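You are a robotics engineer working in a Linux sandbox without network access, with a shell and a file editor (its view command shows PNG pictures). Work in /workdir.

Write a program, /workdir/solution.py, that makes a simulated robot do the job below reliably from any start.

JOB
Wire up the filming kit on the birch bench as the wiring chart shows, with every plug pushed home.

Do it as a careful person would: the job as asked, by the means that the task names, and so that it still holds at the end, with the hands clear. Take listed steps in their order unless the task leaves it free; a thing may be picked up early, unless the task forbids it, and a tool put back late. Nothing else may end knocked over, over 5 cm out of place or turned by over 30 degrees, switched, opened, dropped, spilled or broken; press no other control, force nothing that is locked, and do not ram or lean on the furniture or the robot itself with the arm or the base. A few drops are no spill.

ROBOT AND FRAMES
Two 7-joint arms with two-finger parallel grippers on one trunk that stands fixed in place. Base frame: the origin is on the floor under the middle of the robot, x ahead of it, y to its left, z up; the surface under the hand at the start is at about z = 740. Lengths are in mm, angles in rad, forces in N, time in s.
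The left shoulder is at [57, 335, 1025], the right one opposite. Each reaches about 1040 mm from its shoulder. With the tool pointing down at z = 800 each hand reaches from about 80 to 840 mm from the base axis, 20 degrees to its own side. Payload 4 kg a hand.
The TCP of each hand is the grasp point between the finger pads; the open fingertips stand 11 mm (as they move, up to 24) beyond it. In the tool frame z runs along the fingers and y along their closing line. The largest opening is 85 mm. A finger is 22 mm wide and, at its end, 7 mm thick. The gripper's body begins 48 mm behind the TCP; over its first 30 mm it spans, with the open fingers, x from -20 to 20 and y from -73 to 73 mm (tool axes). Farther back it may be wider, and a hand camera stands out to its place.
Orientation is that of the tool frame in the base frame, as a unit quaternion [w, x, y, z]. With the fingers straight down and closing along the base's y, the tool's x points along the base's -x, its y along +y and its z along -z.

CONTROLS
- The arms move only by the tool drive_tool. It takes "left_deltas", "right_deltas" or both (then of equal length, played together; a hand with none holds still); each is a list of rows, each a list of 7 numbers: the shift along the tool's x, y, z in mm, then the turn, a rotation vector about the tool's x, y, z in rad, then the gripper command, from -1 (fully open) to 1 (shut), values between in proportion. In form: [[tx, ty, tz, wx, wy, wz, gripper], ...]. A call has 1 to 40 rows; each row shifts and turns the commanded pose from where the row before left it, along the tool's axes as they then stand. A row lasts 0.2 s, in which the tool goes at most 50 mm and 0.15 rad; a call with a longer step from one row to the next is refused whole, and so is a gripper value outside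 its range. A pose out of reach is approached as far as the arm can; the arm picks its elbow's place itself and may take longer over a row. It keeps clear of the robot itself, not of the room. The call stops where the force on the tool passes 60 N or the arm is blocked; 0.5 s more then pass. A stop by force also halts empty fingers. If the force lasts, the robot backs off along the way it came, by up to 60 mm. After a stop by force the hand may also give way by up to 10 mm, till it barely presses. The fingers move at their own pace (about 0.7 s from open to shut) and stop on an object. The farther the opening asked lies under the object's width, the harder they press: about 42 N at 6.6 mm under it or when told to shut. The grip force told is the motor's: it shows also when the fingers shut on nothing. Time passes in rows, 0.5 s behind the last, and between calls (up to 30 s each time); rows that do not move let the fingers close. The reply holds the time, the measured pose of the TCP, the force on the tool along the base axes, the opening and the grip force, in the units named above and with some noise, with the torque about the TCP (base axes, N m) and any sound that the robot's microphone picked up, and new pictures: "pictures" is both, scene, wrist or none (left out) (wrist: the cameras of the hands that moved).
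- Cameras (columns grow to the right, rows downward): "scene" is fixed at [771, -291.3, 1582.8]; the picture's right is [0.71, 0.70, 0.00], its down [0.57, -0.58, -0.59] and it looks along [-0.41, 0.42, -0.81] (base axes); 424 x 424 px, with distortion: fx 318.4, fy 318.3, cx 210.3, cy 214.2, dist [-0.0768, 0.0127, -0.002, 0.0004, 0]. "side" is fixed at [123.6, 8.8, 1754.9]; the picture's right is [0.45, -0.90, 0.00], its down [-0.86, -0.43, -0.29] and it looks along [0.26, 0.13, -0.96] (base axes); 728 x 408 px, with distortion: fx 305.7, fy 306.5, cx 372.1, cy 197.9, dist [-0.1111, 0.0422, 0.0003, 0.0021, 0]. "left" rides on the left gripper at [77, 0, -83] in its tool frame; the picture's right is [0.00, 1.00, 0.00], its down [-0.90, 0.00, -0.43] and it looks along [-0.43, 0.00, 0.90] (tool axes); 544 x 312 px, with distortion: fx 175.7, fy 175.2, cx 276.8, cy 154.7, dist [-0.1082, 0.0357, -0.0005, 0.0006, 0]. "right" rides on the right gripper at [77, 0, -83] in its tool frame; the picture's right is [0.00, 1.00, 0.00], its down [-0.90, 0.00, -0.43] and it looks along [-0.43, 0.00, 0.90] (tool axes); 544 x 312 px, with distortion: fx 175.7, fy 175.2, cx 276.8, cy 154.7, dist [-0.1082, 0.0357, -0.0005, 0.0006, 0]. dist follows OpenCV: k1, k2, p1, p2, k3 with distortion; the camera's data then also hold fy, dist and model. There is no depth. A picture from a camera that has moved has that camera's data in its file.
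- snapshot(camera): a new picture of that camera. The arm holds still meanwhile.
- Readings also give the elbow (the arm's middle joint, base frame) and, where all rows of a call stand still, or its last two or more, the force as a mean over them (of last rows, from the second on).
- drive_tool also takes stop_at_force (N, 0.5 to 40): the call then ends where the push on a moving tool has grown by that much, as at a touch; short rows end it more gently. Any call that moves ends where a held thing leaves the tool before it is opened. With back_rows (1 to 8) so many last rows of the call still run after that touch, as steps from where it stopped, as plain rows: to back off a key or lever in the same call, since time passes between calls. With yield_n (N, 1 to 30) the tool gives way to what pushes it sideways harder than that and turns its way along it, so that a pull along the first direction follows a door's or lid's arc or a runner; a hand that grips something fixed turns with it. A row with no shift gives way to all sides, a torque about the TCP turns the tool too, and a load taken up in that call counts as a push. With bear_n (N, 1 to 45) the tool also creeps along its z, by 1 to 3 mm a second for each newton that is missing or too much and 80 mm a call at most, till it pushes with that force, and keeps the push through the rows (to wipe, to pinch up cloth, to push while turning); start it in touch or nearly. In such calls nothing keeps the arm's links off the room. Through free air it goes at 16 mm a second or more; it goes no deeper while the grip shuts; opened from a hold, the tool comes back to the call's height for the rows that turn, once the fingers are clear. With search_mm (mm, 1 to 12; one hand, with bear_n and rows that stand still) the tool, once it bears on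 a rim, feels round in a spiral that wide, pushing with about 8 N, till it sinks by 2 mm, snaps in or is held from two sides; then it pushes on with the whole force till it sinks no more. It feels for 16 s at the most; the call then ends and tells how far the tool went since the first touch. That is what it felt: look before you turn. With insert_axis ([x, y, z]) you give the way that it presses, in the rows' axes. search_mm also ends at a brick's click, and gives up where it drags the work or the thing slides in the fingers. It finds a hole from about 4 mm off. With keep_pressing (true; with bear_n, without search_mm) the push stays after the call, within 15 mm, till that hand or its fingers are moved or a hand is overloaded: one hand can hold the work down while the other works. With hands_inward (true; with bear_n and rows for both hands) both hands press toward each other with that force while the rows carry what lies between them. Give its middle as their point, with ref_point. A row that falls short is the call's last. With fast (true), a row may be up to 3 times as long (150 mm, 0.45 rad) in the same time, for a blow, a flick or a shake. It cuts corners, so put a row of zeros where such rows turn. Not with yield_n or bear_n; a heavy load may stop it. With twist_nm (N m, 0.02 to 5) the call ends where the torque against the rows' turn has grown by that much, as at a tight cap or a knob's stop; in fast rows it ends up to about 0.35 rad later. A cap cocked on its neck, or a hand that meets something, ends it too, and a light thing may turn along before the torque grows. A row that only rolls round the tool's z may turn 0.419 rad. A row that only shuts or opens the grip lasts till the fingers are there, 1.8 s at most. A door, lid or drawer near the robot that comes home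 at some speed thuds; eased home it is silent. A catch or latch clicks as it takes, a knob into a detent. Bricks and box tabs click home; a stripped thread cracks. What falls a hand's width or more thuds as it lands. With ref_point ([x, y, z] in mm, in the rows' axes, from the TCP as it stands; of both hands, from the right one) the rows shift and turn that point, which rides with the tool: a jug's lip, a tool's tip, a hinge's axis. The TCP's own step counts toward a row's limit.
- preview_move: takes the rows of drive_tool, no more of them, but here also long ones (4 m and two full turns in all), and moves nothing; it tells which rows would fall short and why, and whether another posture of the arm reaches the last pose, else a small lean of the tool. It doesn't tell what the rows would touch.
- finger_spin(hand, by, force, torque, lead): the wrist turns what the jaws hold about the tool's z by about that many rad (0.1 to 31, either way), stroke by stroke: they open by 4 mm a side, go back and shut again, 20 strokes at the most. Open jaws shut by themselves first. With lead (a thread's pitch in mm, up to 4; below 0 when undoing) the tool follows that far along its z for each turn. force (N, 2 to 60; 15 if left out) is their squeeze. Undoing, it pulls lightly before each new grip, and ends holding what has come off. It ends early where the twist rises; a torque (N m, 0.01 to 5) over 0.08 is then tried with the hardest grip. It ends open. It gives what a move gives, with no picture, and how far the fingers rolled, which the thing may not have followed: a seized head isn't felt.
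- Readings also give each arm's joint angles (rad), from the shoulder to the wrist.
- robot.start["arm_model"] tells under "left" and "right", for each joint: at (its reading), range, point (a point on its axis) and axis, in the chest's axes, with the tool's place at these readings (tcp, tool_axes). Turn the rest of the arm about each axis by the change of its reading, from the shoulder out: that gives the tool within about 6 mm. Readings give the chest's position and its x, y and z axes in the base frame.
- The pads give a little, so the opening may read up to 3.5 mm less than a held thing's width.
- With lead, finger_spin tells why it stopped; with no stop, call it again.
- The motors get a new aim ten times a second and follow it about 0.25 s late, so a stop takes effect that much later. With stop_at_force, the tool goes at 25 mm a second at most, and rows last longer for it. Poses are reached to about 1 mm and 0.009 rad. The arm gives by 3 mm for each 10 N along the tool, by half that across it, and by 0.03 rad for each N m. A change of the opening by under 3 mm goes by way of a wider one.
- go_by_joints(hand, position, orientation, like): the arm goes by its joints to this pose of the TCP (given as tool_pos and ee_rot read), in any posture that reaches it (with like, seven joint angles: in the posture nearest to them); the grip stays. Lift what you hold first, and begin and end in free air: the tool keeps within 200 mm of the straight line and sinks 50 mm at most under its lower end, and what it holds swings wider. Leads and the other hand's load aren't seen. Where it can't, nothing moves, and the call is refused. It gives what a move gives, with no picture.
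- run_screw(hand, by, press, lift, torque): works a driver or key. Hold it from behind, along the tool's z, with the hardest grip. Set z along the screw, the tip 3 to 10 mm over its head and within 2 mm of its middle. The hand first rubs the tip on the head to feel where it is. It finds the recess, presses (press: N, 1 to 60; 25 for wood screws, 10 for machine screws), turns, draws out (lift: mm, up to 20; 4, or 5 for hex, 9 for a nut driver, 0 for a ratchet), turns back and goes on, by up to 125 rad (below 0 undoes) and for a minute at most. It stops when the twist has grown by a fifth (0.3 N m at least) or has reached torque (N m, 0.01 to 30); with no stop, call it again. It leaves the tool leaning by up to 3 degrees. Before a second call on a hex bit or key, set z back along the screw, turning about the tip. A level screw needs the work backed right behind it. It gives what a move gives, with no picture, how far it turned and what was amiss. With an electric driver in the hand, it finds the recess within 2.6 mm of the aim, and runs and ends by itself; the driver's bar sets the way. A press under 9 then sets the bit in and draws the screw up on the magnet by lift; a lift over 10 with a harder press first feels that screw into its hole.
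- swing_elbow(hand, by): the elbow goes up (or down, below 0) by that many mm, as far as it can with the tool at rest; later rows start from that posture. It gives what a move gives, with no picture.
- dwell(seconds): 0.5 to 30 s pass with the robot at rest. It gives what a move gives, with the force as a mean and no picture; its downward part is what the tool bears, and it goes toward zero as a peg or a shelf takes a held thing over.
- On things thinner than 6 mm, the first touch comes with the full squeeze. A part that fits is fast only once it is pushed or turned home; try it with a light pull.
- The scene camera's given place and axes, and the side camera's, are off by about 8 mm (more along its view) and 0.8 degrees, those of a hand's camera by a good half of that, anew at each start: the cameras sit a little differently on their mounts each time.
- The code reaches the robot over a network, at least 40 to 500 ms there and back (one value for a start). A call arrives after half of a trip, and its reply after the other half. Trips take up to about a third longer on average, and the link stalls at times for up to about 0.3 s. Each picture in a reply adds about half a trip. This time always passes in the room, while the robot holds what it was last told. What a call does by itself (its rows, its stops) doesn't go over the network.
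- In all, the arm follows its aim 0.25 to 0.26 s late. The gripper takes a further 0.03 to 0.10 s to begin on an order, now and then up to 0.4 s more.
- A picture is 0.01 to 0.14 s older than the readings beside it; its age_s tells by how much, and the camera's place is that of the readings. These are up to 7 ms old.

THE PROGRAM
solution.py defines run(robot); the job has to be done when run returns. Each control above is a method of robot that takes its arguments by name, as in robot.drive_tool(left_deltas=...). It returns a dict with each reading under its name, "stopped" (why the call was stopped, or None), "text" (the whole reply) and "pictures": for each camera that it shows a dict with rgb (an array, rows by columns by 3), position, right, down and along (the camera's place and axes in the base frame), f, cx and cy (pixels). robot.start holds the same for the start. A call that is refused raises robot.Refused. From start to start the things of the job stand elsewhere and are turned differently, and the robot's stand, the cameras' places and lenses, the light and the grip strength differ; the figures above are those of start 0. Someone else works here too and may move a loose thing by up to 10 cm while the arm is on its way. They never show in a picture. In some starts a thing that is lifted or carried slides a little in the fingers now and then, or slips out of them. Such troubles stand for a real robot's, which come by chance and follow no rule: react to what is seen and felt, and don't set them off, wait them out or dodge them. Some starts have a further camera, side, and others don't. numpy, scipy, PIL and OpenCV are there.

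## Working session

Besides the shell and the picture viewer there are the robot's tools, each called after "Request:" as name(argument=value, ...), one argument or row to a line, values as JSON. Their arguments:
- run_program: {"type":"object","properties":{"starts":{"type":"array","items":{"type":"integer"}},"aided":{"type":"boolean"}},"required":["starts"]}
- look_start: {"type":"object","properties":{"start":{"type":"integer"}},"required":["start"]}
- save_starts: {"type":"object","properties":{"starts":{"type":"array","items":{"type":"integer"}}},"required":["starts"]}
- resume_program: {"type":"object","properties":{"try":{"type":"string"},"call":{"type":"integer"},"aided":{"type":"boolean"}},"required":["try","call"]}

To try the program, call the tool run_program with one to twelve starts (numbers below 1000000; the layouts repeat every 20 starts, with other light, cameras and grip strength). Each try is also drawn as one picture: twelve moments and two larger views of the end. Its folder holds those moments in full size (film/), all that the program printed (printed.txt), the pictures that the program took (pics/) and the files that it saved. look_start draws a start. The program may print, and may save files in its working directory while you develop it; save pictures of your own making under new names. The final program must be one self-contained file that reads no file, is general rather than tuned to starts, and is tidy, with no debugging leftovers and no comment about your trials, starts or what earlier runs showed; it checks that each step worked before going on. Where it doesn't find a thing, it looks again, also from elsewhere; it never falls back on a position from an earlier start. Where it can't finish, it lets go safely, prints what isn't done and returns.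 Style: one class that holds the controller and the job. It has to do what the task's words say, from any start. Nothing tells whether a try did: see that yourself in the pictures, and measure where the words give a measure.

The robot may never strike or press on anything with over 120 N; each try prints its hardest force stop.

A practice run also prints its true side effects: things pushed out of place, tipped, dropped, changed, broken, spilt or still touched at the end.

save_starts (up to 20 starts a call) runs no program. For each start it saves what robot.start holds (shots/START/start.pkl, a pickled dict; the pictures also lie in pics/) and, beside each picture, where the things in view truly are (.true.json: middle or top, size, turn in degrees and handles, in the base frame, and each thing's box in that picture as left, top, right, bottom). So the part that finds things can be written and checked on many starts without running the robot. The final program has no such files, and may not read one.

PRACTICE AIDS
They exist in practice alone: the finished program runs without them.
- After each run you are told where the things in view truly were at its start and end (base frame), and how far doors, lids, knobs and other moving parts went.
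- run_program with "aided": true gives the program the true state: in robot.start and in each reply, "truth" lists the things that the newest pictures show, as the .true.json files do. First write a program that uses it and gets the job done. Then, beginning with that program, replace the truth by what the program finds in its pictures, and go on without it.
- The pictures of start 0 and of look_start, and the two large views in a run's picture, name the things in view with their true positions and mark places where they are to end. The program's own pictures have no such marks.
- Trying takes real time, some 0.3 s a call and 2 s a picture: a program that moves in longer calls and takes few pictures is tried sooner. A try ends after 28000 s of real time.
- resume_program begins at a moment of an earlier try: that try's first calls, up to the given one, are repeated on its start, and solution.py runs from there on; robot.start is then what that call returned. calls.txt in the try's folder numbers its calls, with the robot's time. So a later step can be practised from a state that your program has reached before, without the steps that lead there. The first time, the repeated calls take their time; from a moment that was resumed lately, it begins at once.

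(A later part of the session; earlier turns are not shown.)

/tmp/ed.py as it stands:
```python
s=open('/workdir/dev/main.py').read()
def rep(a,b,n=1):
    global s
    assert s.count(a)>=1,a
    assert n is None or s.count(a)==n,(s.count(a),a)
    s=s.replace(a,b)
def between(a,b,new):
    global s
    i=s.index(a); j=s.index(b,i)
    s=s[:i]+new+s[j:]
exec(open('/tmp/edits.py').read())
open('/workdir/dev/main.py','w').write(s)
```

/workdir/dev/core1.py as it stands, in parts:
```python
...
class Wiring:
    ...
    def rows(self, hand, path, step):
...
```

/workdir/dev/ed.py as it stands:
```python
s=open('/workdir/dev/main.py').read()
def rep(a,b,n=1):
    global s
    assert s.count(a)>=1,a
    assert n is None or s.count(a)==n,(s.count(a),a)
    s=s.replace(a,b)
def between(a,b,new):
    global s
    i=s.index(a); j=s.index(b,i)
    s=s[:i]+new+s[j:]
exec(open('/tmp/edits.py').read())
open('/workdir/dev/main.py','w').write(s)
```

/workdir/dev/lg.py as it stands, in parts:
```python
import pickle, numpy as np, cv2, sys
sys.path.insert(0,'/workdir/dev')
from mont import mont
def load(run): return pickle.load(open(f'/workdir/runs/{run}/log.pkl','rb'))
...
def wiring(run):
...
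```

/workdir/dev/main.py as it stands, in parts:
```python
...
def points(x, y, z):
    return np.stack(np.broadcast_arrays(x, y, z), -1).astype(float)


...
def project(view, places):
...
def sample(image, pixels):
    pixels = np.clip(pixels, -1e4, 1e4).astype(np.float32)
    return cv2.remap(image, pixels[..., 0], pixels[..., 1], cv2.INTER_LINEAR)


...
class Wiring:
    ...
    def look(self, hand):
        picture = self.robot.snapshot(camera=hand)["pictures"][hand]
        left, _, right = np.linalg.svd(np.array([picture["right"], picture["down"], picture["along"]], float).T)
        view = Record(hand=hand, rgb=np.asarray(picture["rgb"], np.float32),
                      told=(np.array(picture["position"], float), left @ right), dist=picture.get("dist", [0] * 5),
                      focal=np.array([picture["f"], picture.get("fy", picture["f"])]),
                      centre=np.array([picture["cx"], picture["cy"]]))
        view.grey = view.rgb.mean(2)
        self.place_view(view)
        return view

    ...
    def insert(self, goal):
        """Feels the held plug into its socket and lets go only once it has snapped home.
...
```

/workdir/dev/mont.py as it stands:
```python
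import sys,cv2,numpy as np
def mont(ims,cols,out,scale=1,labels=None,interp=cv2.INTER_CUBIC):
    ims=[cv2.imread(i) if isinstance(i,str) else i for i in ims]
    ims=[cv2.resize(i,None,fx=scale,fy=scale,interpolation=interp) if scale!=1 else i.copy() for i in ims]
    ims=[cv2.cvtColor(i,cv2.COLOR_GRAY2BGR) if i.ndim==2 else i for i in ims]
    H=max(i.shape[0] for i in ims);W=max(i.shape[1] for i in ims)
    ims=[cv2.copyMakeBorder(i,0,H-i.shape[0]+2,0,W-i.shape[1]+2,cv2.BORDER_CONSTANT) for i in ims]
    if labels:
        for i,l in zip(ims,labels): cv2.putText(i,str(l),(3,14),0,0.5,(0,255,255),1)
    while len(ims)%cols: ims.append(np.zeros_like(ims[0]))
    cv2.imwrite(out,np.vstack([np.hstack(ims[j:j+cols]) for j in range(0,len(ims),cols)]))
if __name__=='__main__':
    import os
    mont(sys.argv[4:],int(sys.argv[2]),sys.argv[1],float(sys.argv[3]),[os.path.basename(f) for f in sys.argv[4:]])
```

View /workdir/v/a.png

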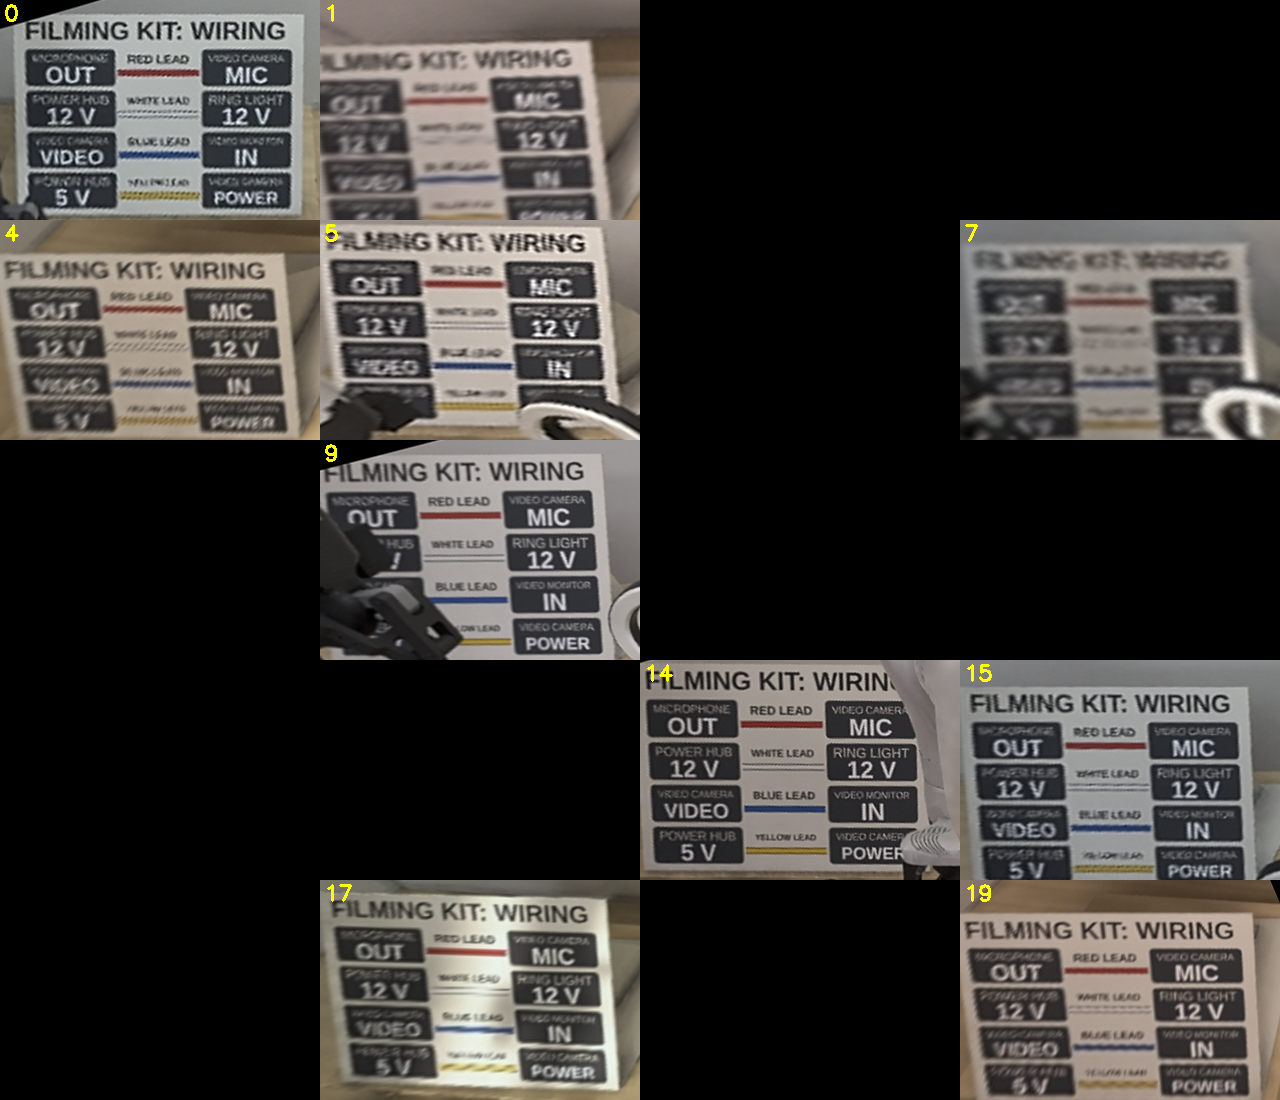

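```bash
cd /workdir; cat > /tmp/ch2.py <<'EOF'
import sys,glob,os; sys.path.insert(0,'/workdir/dev')
from lg import *
runs={int(d.split('start')[1])%20:os.path.basename(d) for d in sorted(glob.glob('/workdir/runs/02[012]_*'))}
charts=[];rows=[]
for i in range(20):
    w=wiring(runs[i]); rb=w.robot
    views=[]
    for k in w.ks[:8]:
        rb.k=k; views.append(w.look(w.log[k][1]['camera']))
    z,y=np.mgrid[60:5:-0.5,640:310:-0.5]
    v=views[2]; im=sample(v.rgb,project(v,points(0.,y,z)))[...,::-1]; im=(im*255/np.percentile(im,99.5)).clip(0,255).astype(np.uint8)
    cv2.putText(im,str(i),(2,105),0,0.6,(0,255,255),2); rows.append(im)
    if i in (2,3,6,8,10,11,12,13,16,18):
        b,a=np.mgrid[-175:175:1.5,-250:250:1.5]
        P=np.array([272,340,238.])+a[...,None]*[0,-1,0]+b[...,None]*[-0.57,0,-0.82]
        pair=[sample(v.rgb,project(v,P))[...,::-1].clip(0,255).astype(np.uint8) for v in views[:2]]
        im=np.hstack(pair); cv2.putText(im,str(i),(4,20),0,0.7,(0,255,255),2); charts.append(im)
cv2.imwrite('/workdir/v/a.png',np.vstack([np.hstack(charts[k:k+2]) for k in range(0,10,2)]))
cv2.imwrite('/workdir/v/b.png',np.vstack([np.hstack(rows[k:k+2]) for k in range(0,20,2)]))
EOF
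python /tmp/ch2.py
```

```text
(no output)
```

View /workdir/v/a.png

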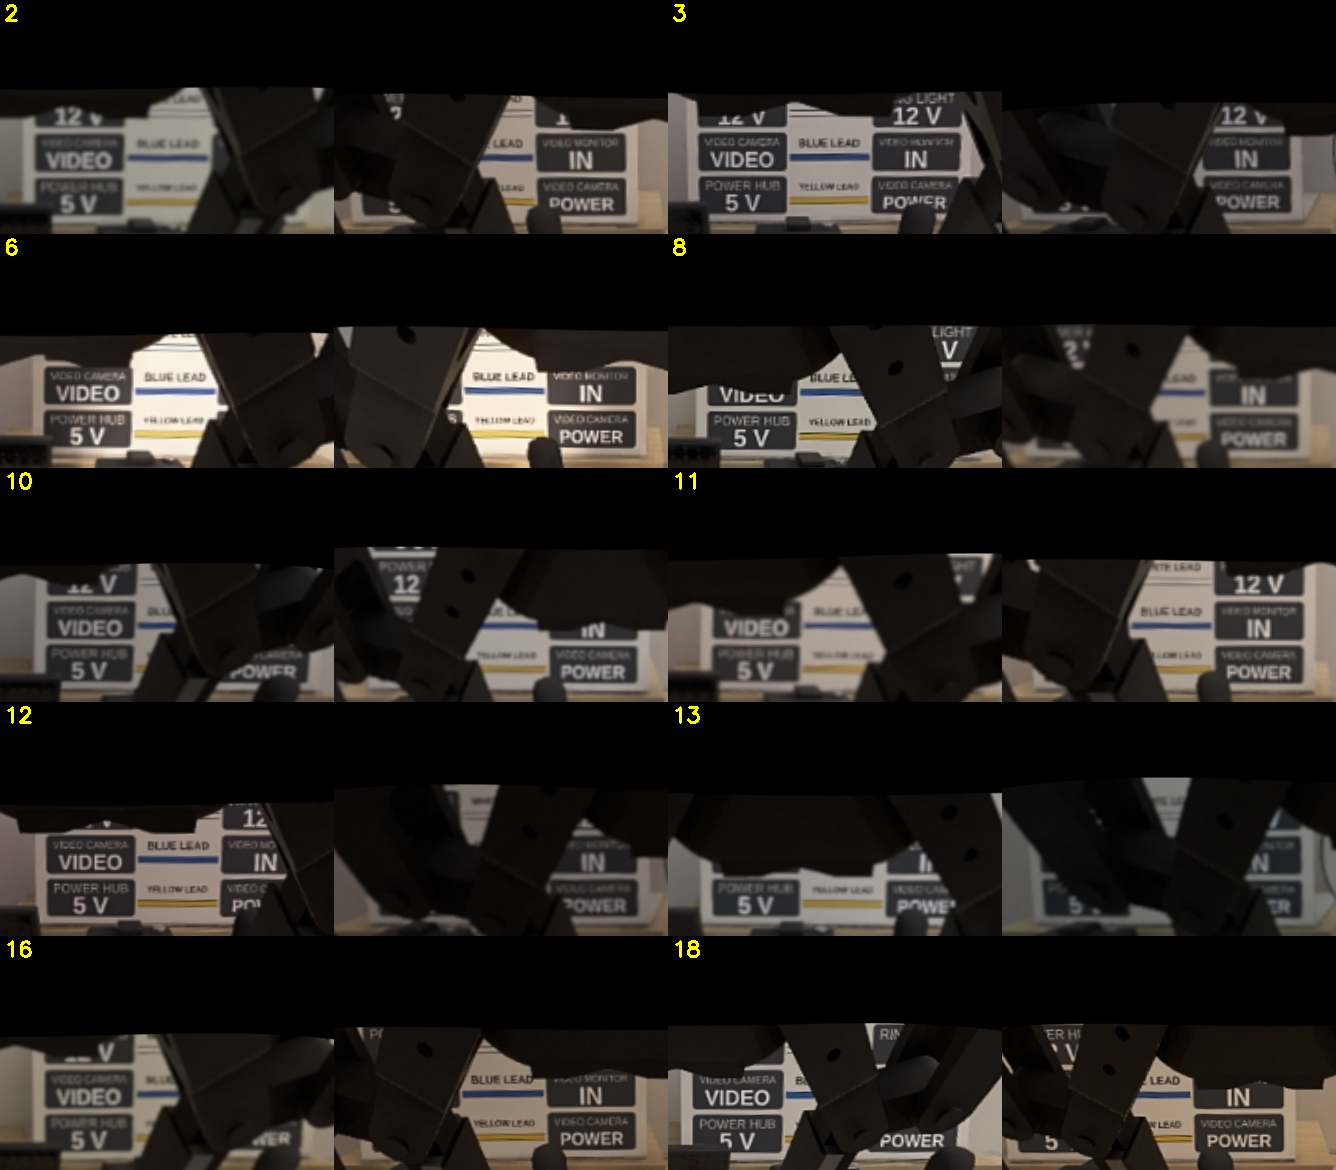

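View /workdir/v/b.png

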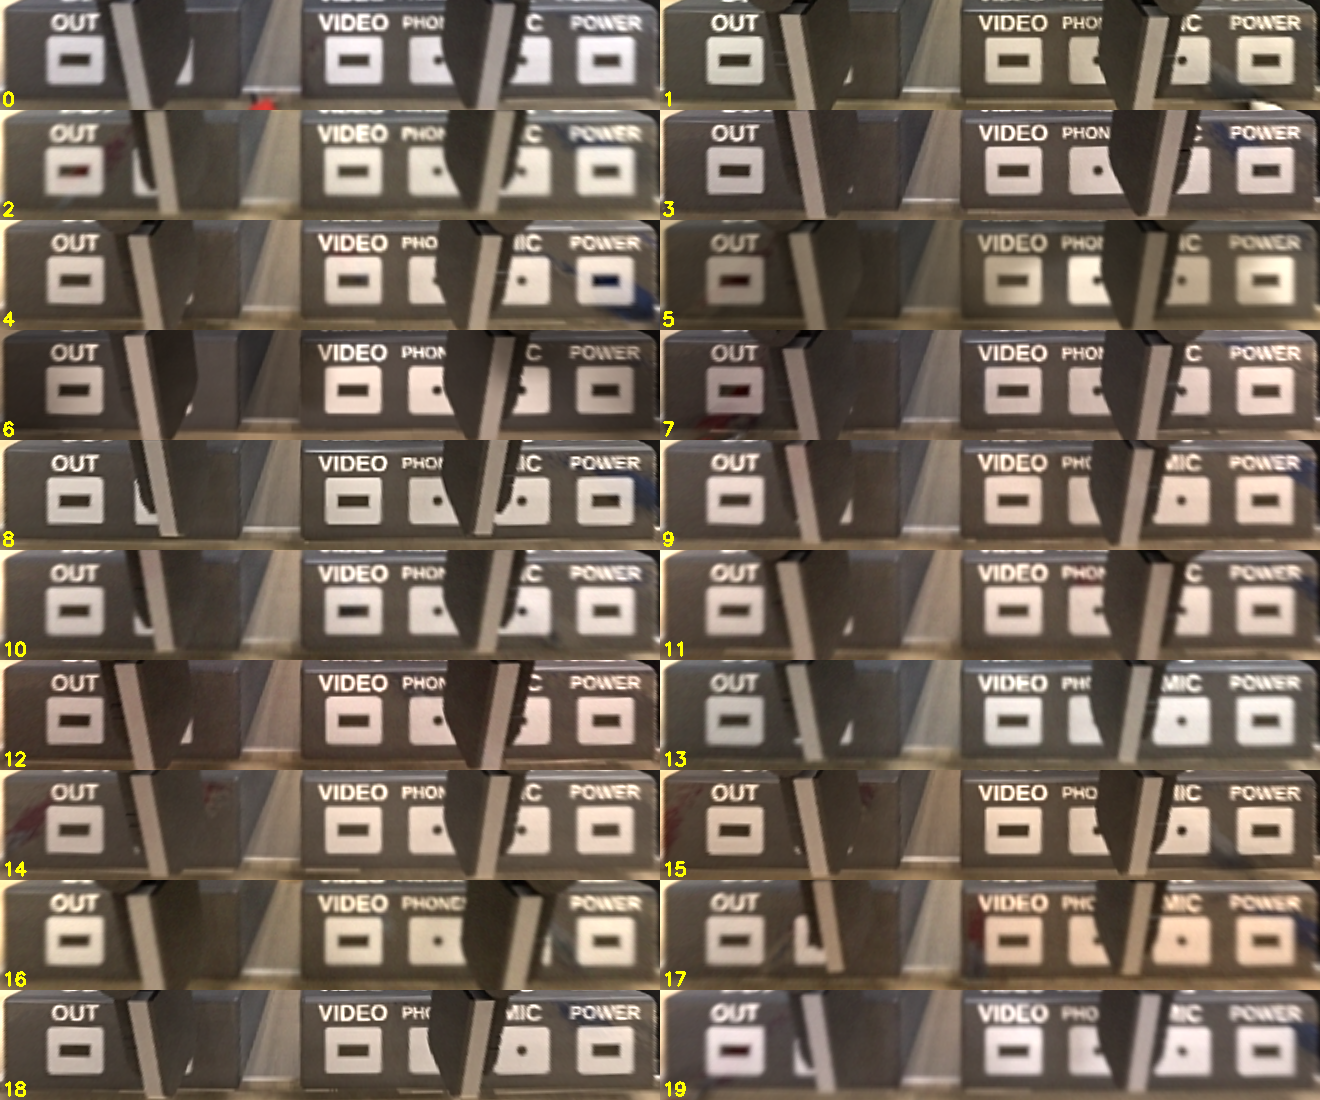

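```bash
cd /workdir; cat > /tmp/ch3.py <<'EOF'
import pickle,numpy as np,cv2
C={2:(934,20),3:(994,125),6:(994,6),8:(933,13),10:(891,-47),11:(987,5),12:(940,101),13:(937,152),16:(889,-40),18:(833,-13)}
ims=[]
for i,c in C.items():
    s=pickle.load(open(f'/workdir/shots/{i}/start.pkl','rb'))
    b,a=np.mgrid[-190:110:1.5,-250:250:1.5]
    P=np.array([*c,978.])+a[...,None]*[0,-1,0]+b[...,None]*[-0.57,0,-0.82]
    pair=[]
    for name in ('scene','side'):
        p=s['pictures'].get(name)
        if not p: pair.append(np.zeros(a.shape+(3,),np.uint8)); continue
        q=(P-np.array(p['position']))@np.array([p['right'],p['down'],p['along']]).T
        x,y=q[...,0]/q[...,2],q[...,1]/q[...,2]; r2=x*x+y*y; k=p['dist']; g=1+k[0]*r2+k[1]*r2*r2
        pair.append(cv2.remap(np.ascontiguousarray(np.array(p['rgb'])[...,::-1]),(x*g*p['f']+p['cx']).astype(np.float32),(y*g*p['f']+p['cy']).astype(np.float32),cv2.INTER_CUBIC))
    im=np.hstack(pair); cv2.putText(im,str(i),(4,20),0,0.7,(0,255,255),2); ims.append(im)
cv2.imwrite('/workdir/v/a.png',np.vstack([np.hstack(ims[k:k+2]) for k in range(0,10,2)]))
EOF
python /tmp/ch3.py; python - <<'EOF'
import glob,re,collections
st=collections.defaultdict(collections.Counter); late=[]
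for f in sorted(glob.glob('/workdir/runs/02[012]_*/log.txt')):
    seq=None
    for l in open(f):
        m=re.search(r'choose_move .*<(\w+) -15.0',l)
        if m: lead=m[1]
        m=re.search(r'push \((\w+) (\S+)\)',l)
        if m: seq=(seq or [])+[(m[1]=='True',float(m[2]))]
        elif seq and ('survey' in l or 'SETBACK' in l):
            n=next((i+1 for i,s in enumerate(seq) if s[0]),0); st[lead][n]+=1
            if n not in (1,2): late.append((f.split('/')[3],lead,[s[1] for s in seq],n))
            seq=None
for k,v in st.items(): print(k,sorted(v.items()))
for x in late: print(x)
EOF
```

```text
blue [(0, 3), (1, 69)]
white [(0, 7), (1, 69)]
red [(0, 3), (1, 67), (3, 1)]
yellow [(1, 68)]
('020_start44', 'red', [1.35, -5.85, -4.05, -1.75, 0.25, 1.75], 0)
('020_start73', 'red', [6.62, 6.12, 7.72, 9.02, 10.52, 11.32], 0)
('021_start54', 'red', [4.43, 3.73, 1.33], 3)
('021_start54', 'blue', [-0.17, -1.07, 1.13, 3.03, 4.43, 5.53], 0)
('021_start54', 'blue', [0.65], 0)
('021_start54', 'blue', [6.86], 0)
('021_start54', 'white', [0.31], 0)
('021_start54', 'white', [0.57], 0)
('021_start54', 'white', [1.87], 0)
('021_start54', 'white', [-2.05], 0)
('021_start54', 'white', [-2.74], 0)
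('021_start54', 'white', [-0.8], 0)
('021_start54', 'white', [-0.94], 0)
('022_start62', 'red', [6.09, 5.59, 7.09, 8.79, 9.69, 10.89], 0)
```

View /workdir/v/a.png

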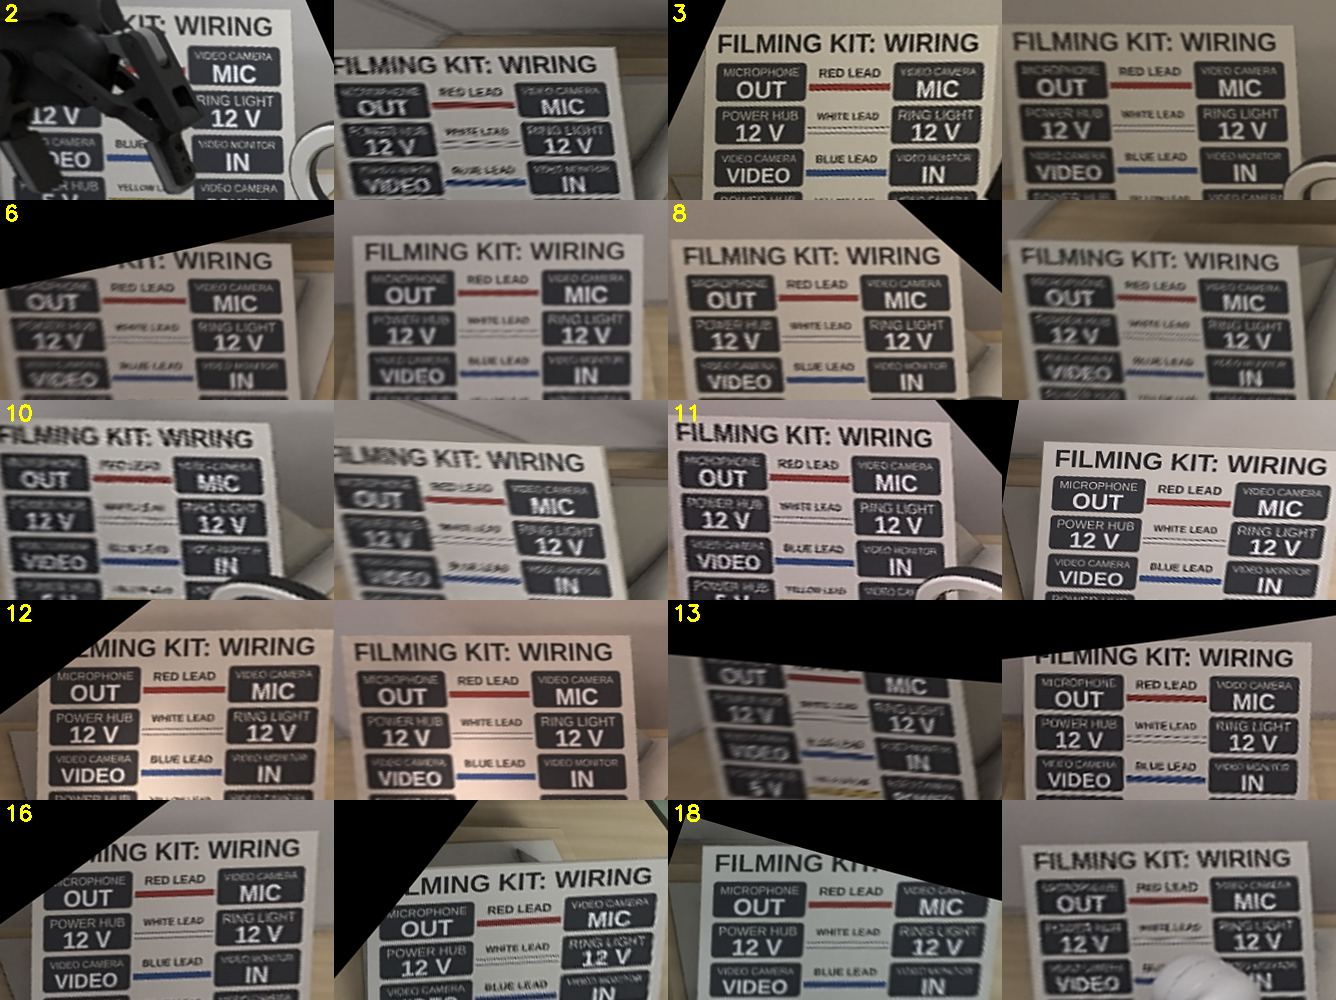

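```bash
cd /workdir; cp dev/main.py dev/main_v5.py; cat > /tmp/edits.py <<'EOF'
rep('(RuntimeError, robot.Refused)','(RuntimeError, ValueError, robot.Refused)')
EOF
python dev/ed.py; cp dev/main.py solution.py; python -c "import solution"; grep -nE "open\(|pickle|imwrite|truth|print\(|trial|start [0-9]|TODO" solution.py; grep -n "#" solution.py | cut -c1-150; sed -n '/def insert/,$p' solution.py
```

```text
1153:                    print("All four leads are plugged in as the chart shows.")
1157:                print(f"Setback: {setback}.")
1164:                print(f"Not done: the {lead} lead is not home in {socket}.")
24:# The kit. Sockets: place along the row, width and height of the hole.
39:ROW_TOP, FREE_OVER_ROW = 58.0, 25.0  # over the row a hand has this much room before the kit's tall parts
40:SLACK_SPAN = 270.0  # farther apart than this, one plug of a lead drags the other
42:# The bench: its height in the base frame, the wall on its left and stretches where a lead can wait.
49:# The hand.
51:FINGER_ROW = 178  # the open fingers show in a hand camera's picture below this row
55:WRIST, ARM, ACROSS = 309.5, 700.0, 510.0  # TCP to wrist; how far a wrist goes out and a hand across
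57:NEAREST_EYE = 260.0  # a hand camera that looks down stays this far ahead of the robot
272:    # ---- Moving
425:    # ---- Finding the row of sockets
537:    # ---- Finding the leads
737:    # ---- Planning
878:    # ---- Handling plugs
1130:    # ---- The job
    def insert(self, goal):
        """Feels the held plug into its socket and lets go only once it has snapped home.

        A plug that sticks half way may have been gripped tail up, so it is rocked level.
        """
        self.go(self.held.hand, [hand_pose(goal, self.held.hold, 0, goal.size.nose + 4)], step=5.0, within=0.6)
        self.filled.add(goal.socket)
        snapped, gap = self.push(18.0, 3, search_mm=4.0)
        if gap > 0.5 if snapped else gap < goal.size.nose - 2:
            for rock in (0.0, 0.1, 0.1, 0.1, 0.1):
                snapped |= self.push(20.0, 6, rock)[0]
                if snapped:
                    break
        if not snapped:
            self.filled.remove(goal.socket)
            raise RuntimeError(f"the {goal.lead} plug did not snap into {goal.socket}")
        self.home.add(goal.socket)
        self.release()

    def carry(self, plug, goal, arm):
        """Takes a plug to a spot on the bench or into a socket."""
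        self.misses[self.name_of(plug)] += 1
        self.grasp(plug, *arm)
        self.misses[self.name_of(plug)] -= 1
        if self.held.plug.size is not plug.size:
            return self.tip_over()
        self.go(self.held.hand, carry_path(self.held.plug, goal, self.held.hold), step=25.0)
        if goal.socket:
            self.insert(goal)
        else:
            self.lay_down(goal)

    def tug(self, plug):
        """Draws a plug that is hidden or can't be gripped onto the open bench by its cable."""
        self.misses[self.name_of(plug)] = 1
        for piece in self.cable_pieces(plug):
            onward = (piece.centre - plug.centre) * [1, 1, 0]
            place = piece.centre + 45 * onward / np.linalg.norm(onward) - 30 * AHEAD
            x, y = np.clip(place[:2], [-280, WAITING[0][0]], [-75, WAITING[-1][1]])
            goal = plug_at(plug.lead, x, y, piece.yaw / 2, CABLE)
            arm = self.misses[self.name_of(piece)] < 1 and self.choose_arm(piece, goal)
            if arm:
                self.misses[self.name_of(piece)] += 1
                hand, hold = arm[0], hold_for(piece, arm[1].lean, 0.0, 0.0, 9.0)
                self.hover(piece, *arm)
                self.take(hand, piece, hold)
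                self.drive({hand: [hand_pose(piece, hold, 12)]}, step=6.0)
                self.drive({hand: [hand_pose(goal, hold, 12)]}, step=4.0, stop_at_force=4.0)
                here = self.held_plug()
                self.lay_down(plug_at(plug.lead, *here.centre[:2], here.yaw, CABLE))
                return
        self.misses.clear()
        raise RuntimeError(f"the {plug.lead} cable can't be gripped anywhere")

    def unhook(self, upper, lower):
        """Frees two leads that are hooked round each other: lifts the end that lies on top into the other's loop."""
        self.unhooked[upper] += 1
        middle = np.mean([plug.centre[1] for plug in self.plugs[lower]])
        plug = min(self.plugs[upper], key=lambda plug: abs(plug.centre[1] - middle))
        for goal in sorted(self.free_spots(upper), key=lambda spot: abs(spot.centre[1] - middle))[:3]:
            if arm := self.choose_arm(plug, goal):
                return self.carry(plug, goal, arm)

    def begin_task(self):
        """Takes up a lead that is half plugged in, else unhooks leads, else chooses among the loose ones."""
        self.task = None
        loose = [lead for lead, plugs in self.plugs.items() if not all(plug.socket for plug in plugs)]
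        for lead in loose:
            if any(plug.socket for plug in self.plugs[lead]):
                self.task = lead, None
                return
        layers = self.find_layers(loose)
        for (upper, lower), x in layers.items():
            if x > layers.get((lower, upper), np.inf) + 10 and self.unhooked[upper] < 3:
                return self.unhook(upper, lower)
        self.task = self.choose_task(loose, layers)
        self.waits[self.task[0]] += bool(self.task[1])

    def move_plug(self):
        """Makes the next move of the task at hand."""
        lead, stretch = self.task
        waiting = [plug for plug in self.plugs[lead] if not has_arrived(plug, stretch)]
        stuck = [plug for plug in waiting
                 if not plug.seen or self.misses[self.name_of(plug)] > 1 or not self.grips(plug)]
        barred = set()
        while not stuck and len(barred) < 25 and (choice := self.choose_move(lead, stretch, barred)):
            move, plug, goal = choice
            barred.add(move)
            if arm := self.choose_arm(plug, goal):
                return self.carry(plug, goal, arm)
        if stuck or not stretch:
            return self.tug((stuck or waiting)[0])
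        self.hopeless.add(self.task)
        self.task = None

    def press_home(self, plug):
        """Takes hold of a plug that sits in its socket and pushes it home."""
        arm = self.choose_arm(plug, plug)
        if not arm:
            raise RuntimeError(f"no hand reaches {plug.socket}")
        self.grasp(plug, *arm)
        snapped, gap = self.push(24.0, 8)
        if gap > 2.0 and not snapped:
            raise RuntimeError(f"the {plug.lead} plug is stuck in {plug.socket}")
        self.home.add(plug.socket)
        self.release()

    def put_back(self):
        """Draws the held plug away from the row and lays it down on the nearest free spot."""
        hand, hold, plug = self.held.hand, self.held.hold, self.held_plug()
        if plug.centre[0] > -45 and plug.centre[2] > 20:
            self.drive({hand: [hand_pose(plug, hold, 0, 25)]}, step=6.0)
            plug = self.held_plug()
        spot, rise = self.nearest_spot(), max(55 - plug.centre[2], 0)
        path = [hand_pose(plug, hold, rise), hand_pose(spot, hold, 50), hand_pose(spot, hold, 25)]
        self.drive({hand: path}, step=20.0)
        self.lay_down(spot)

    def recover(self):
        """Puts back what is still held and lifts low hands clear."""
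        with suppress(*self.failures):
            if self.held:
                self.put_back()
        self.held = self.task = None
        for hand in HANDS:
            place, axes = self.pose(hand)
            with suppress(*self.failures):
                if self.grip[hand] > 0.9:
                    self.set_opening(hand, 30)
                if place[2] < 90:
                    self.drive({hand: [(place + UP * (95 - place[2]), axes)]}, step=15.0)

    # ---- The job

    def work(self):
        """Does one step of the job and tells whether it is done."""
        if not self.plugs:
            self.measure_row()
        self.survey()
        plugs = [plug for lead in CHART for plug in self.plugs[lead]]
        unsure = [plug for plug in plugs if plug.socket not in self.home]
        if not all(plug.socket for plug in plugs):
            if not self.task or all(has_arrived(plug, self.task[1]) for plug in self.plugs[self.task[0]]):
                self.begin_task()
            if self.task:
                self.move_plug()
        elif unsure:
            self.press_home(unsure[0])
        return not unsure

    def run(self):
        setbacks = 0
        for _ in range(MOST_STEPS):
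            try:
                if self.work():
                    print("All four leads are plugged in as the chart shows.")
                    return
                setbacks = 0
            except self.failures as setback:
                print(f"Setback: {setback}.")
                self.recover()
                setbacks += 1
                if setbacks == MOST_SETBACKS_IN_A_ROW:
                    break
        for lead, sockets in CHART.items():
            for socket in sorted(set(sockets) - self.home):
                print(f"Not done: the {lead} lead is not home in {socket}.")


def run(robot):
    Wiring(robot).run()
```

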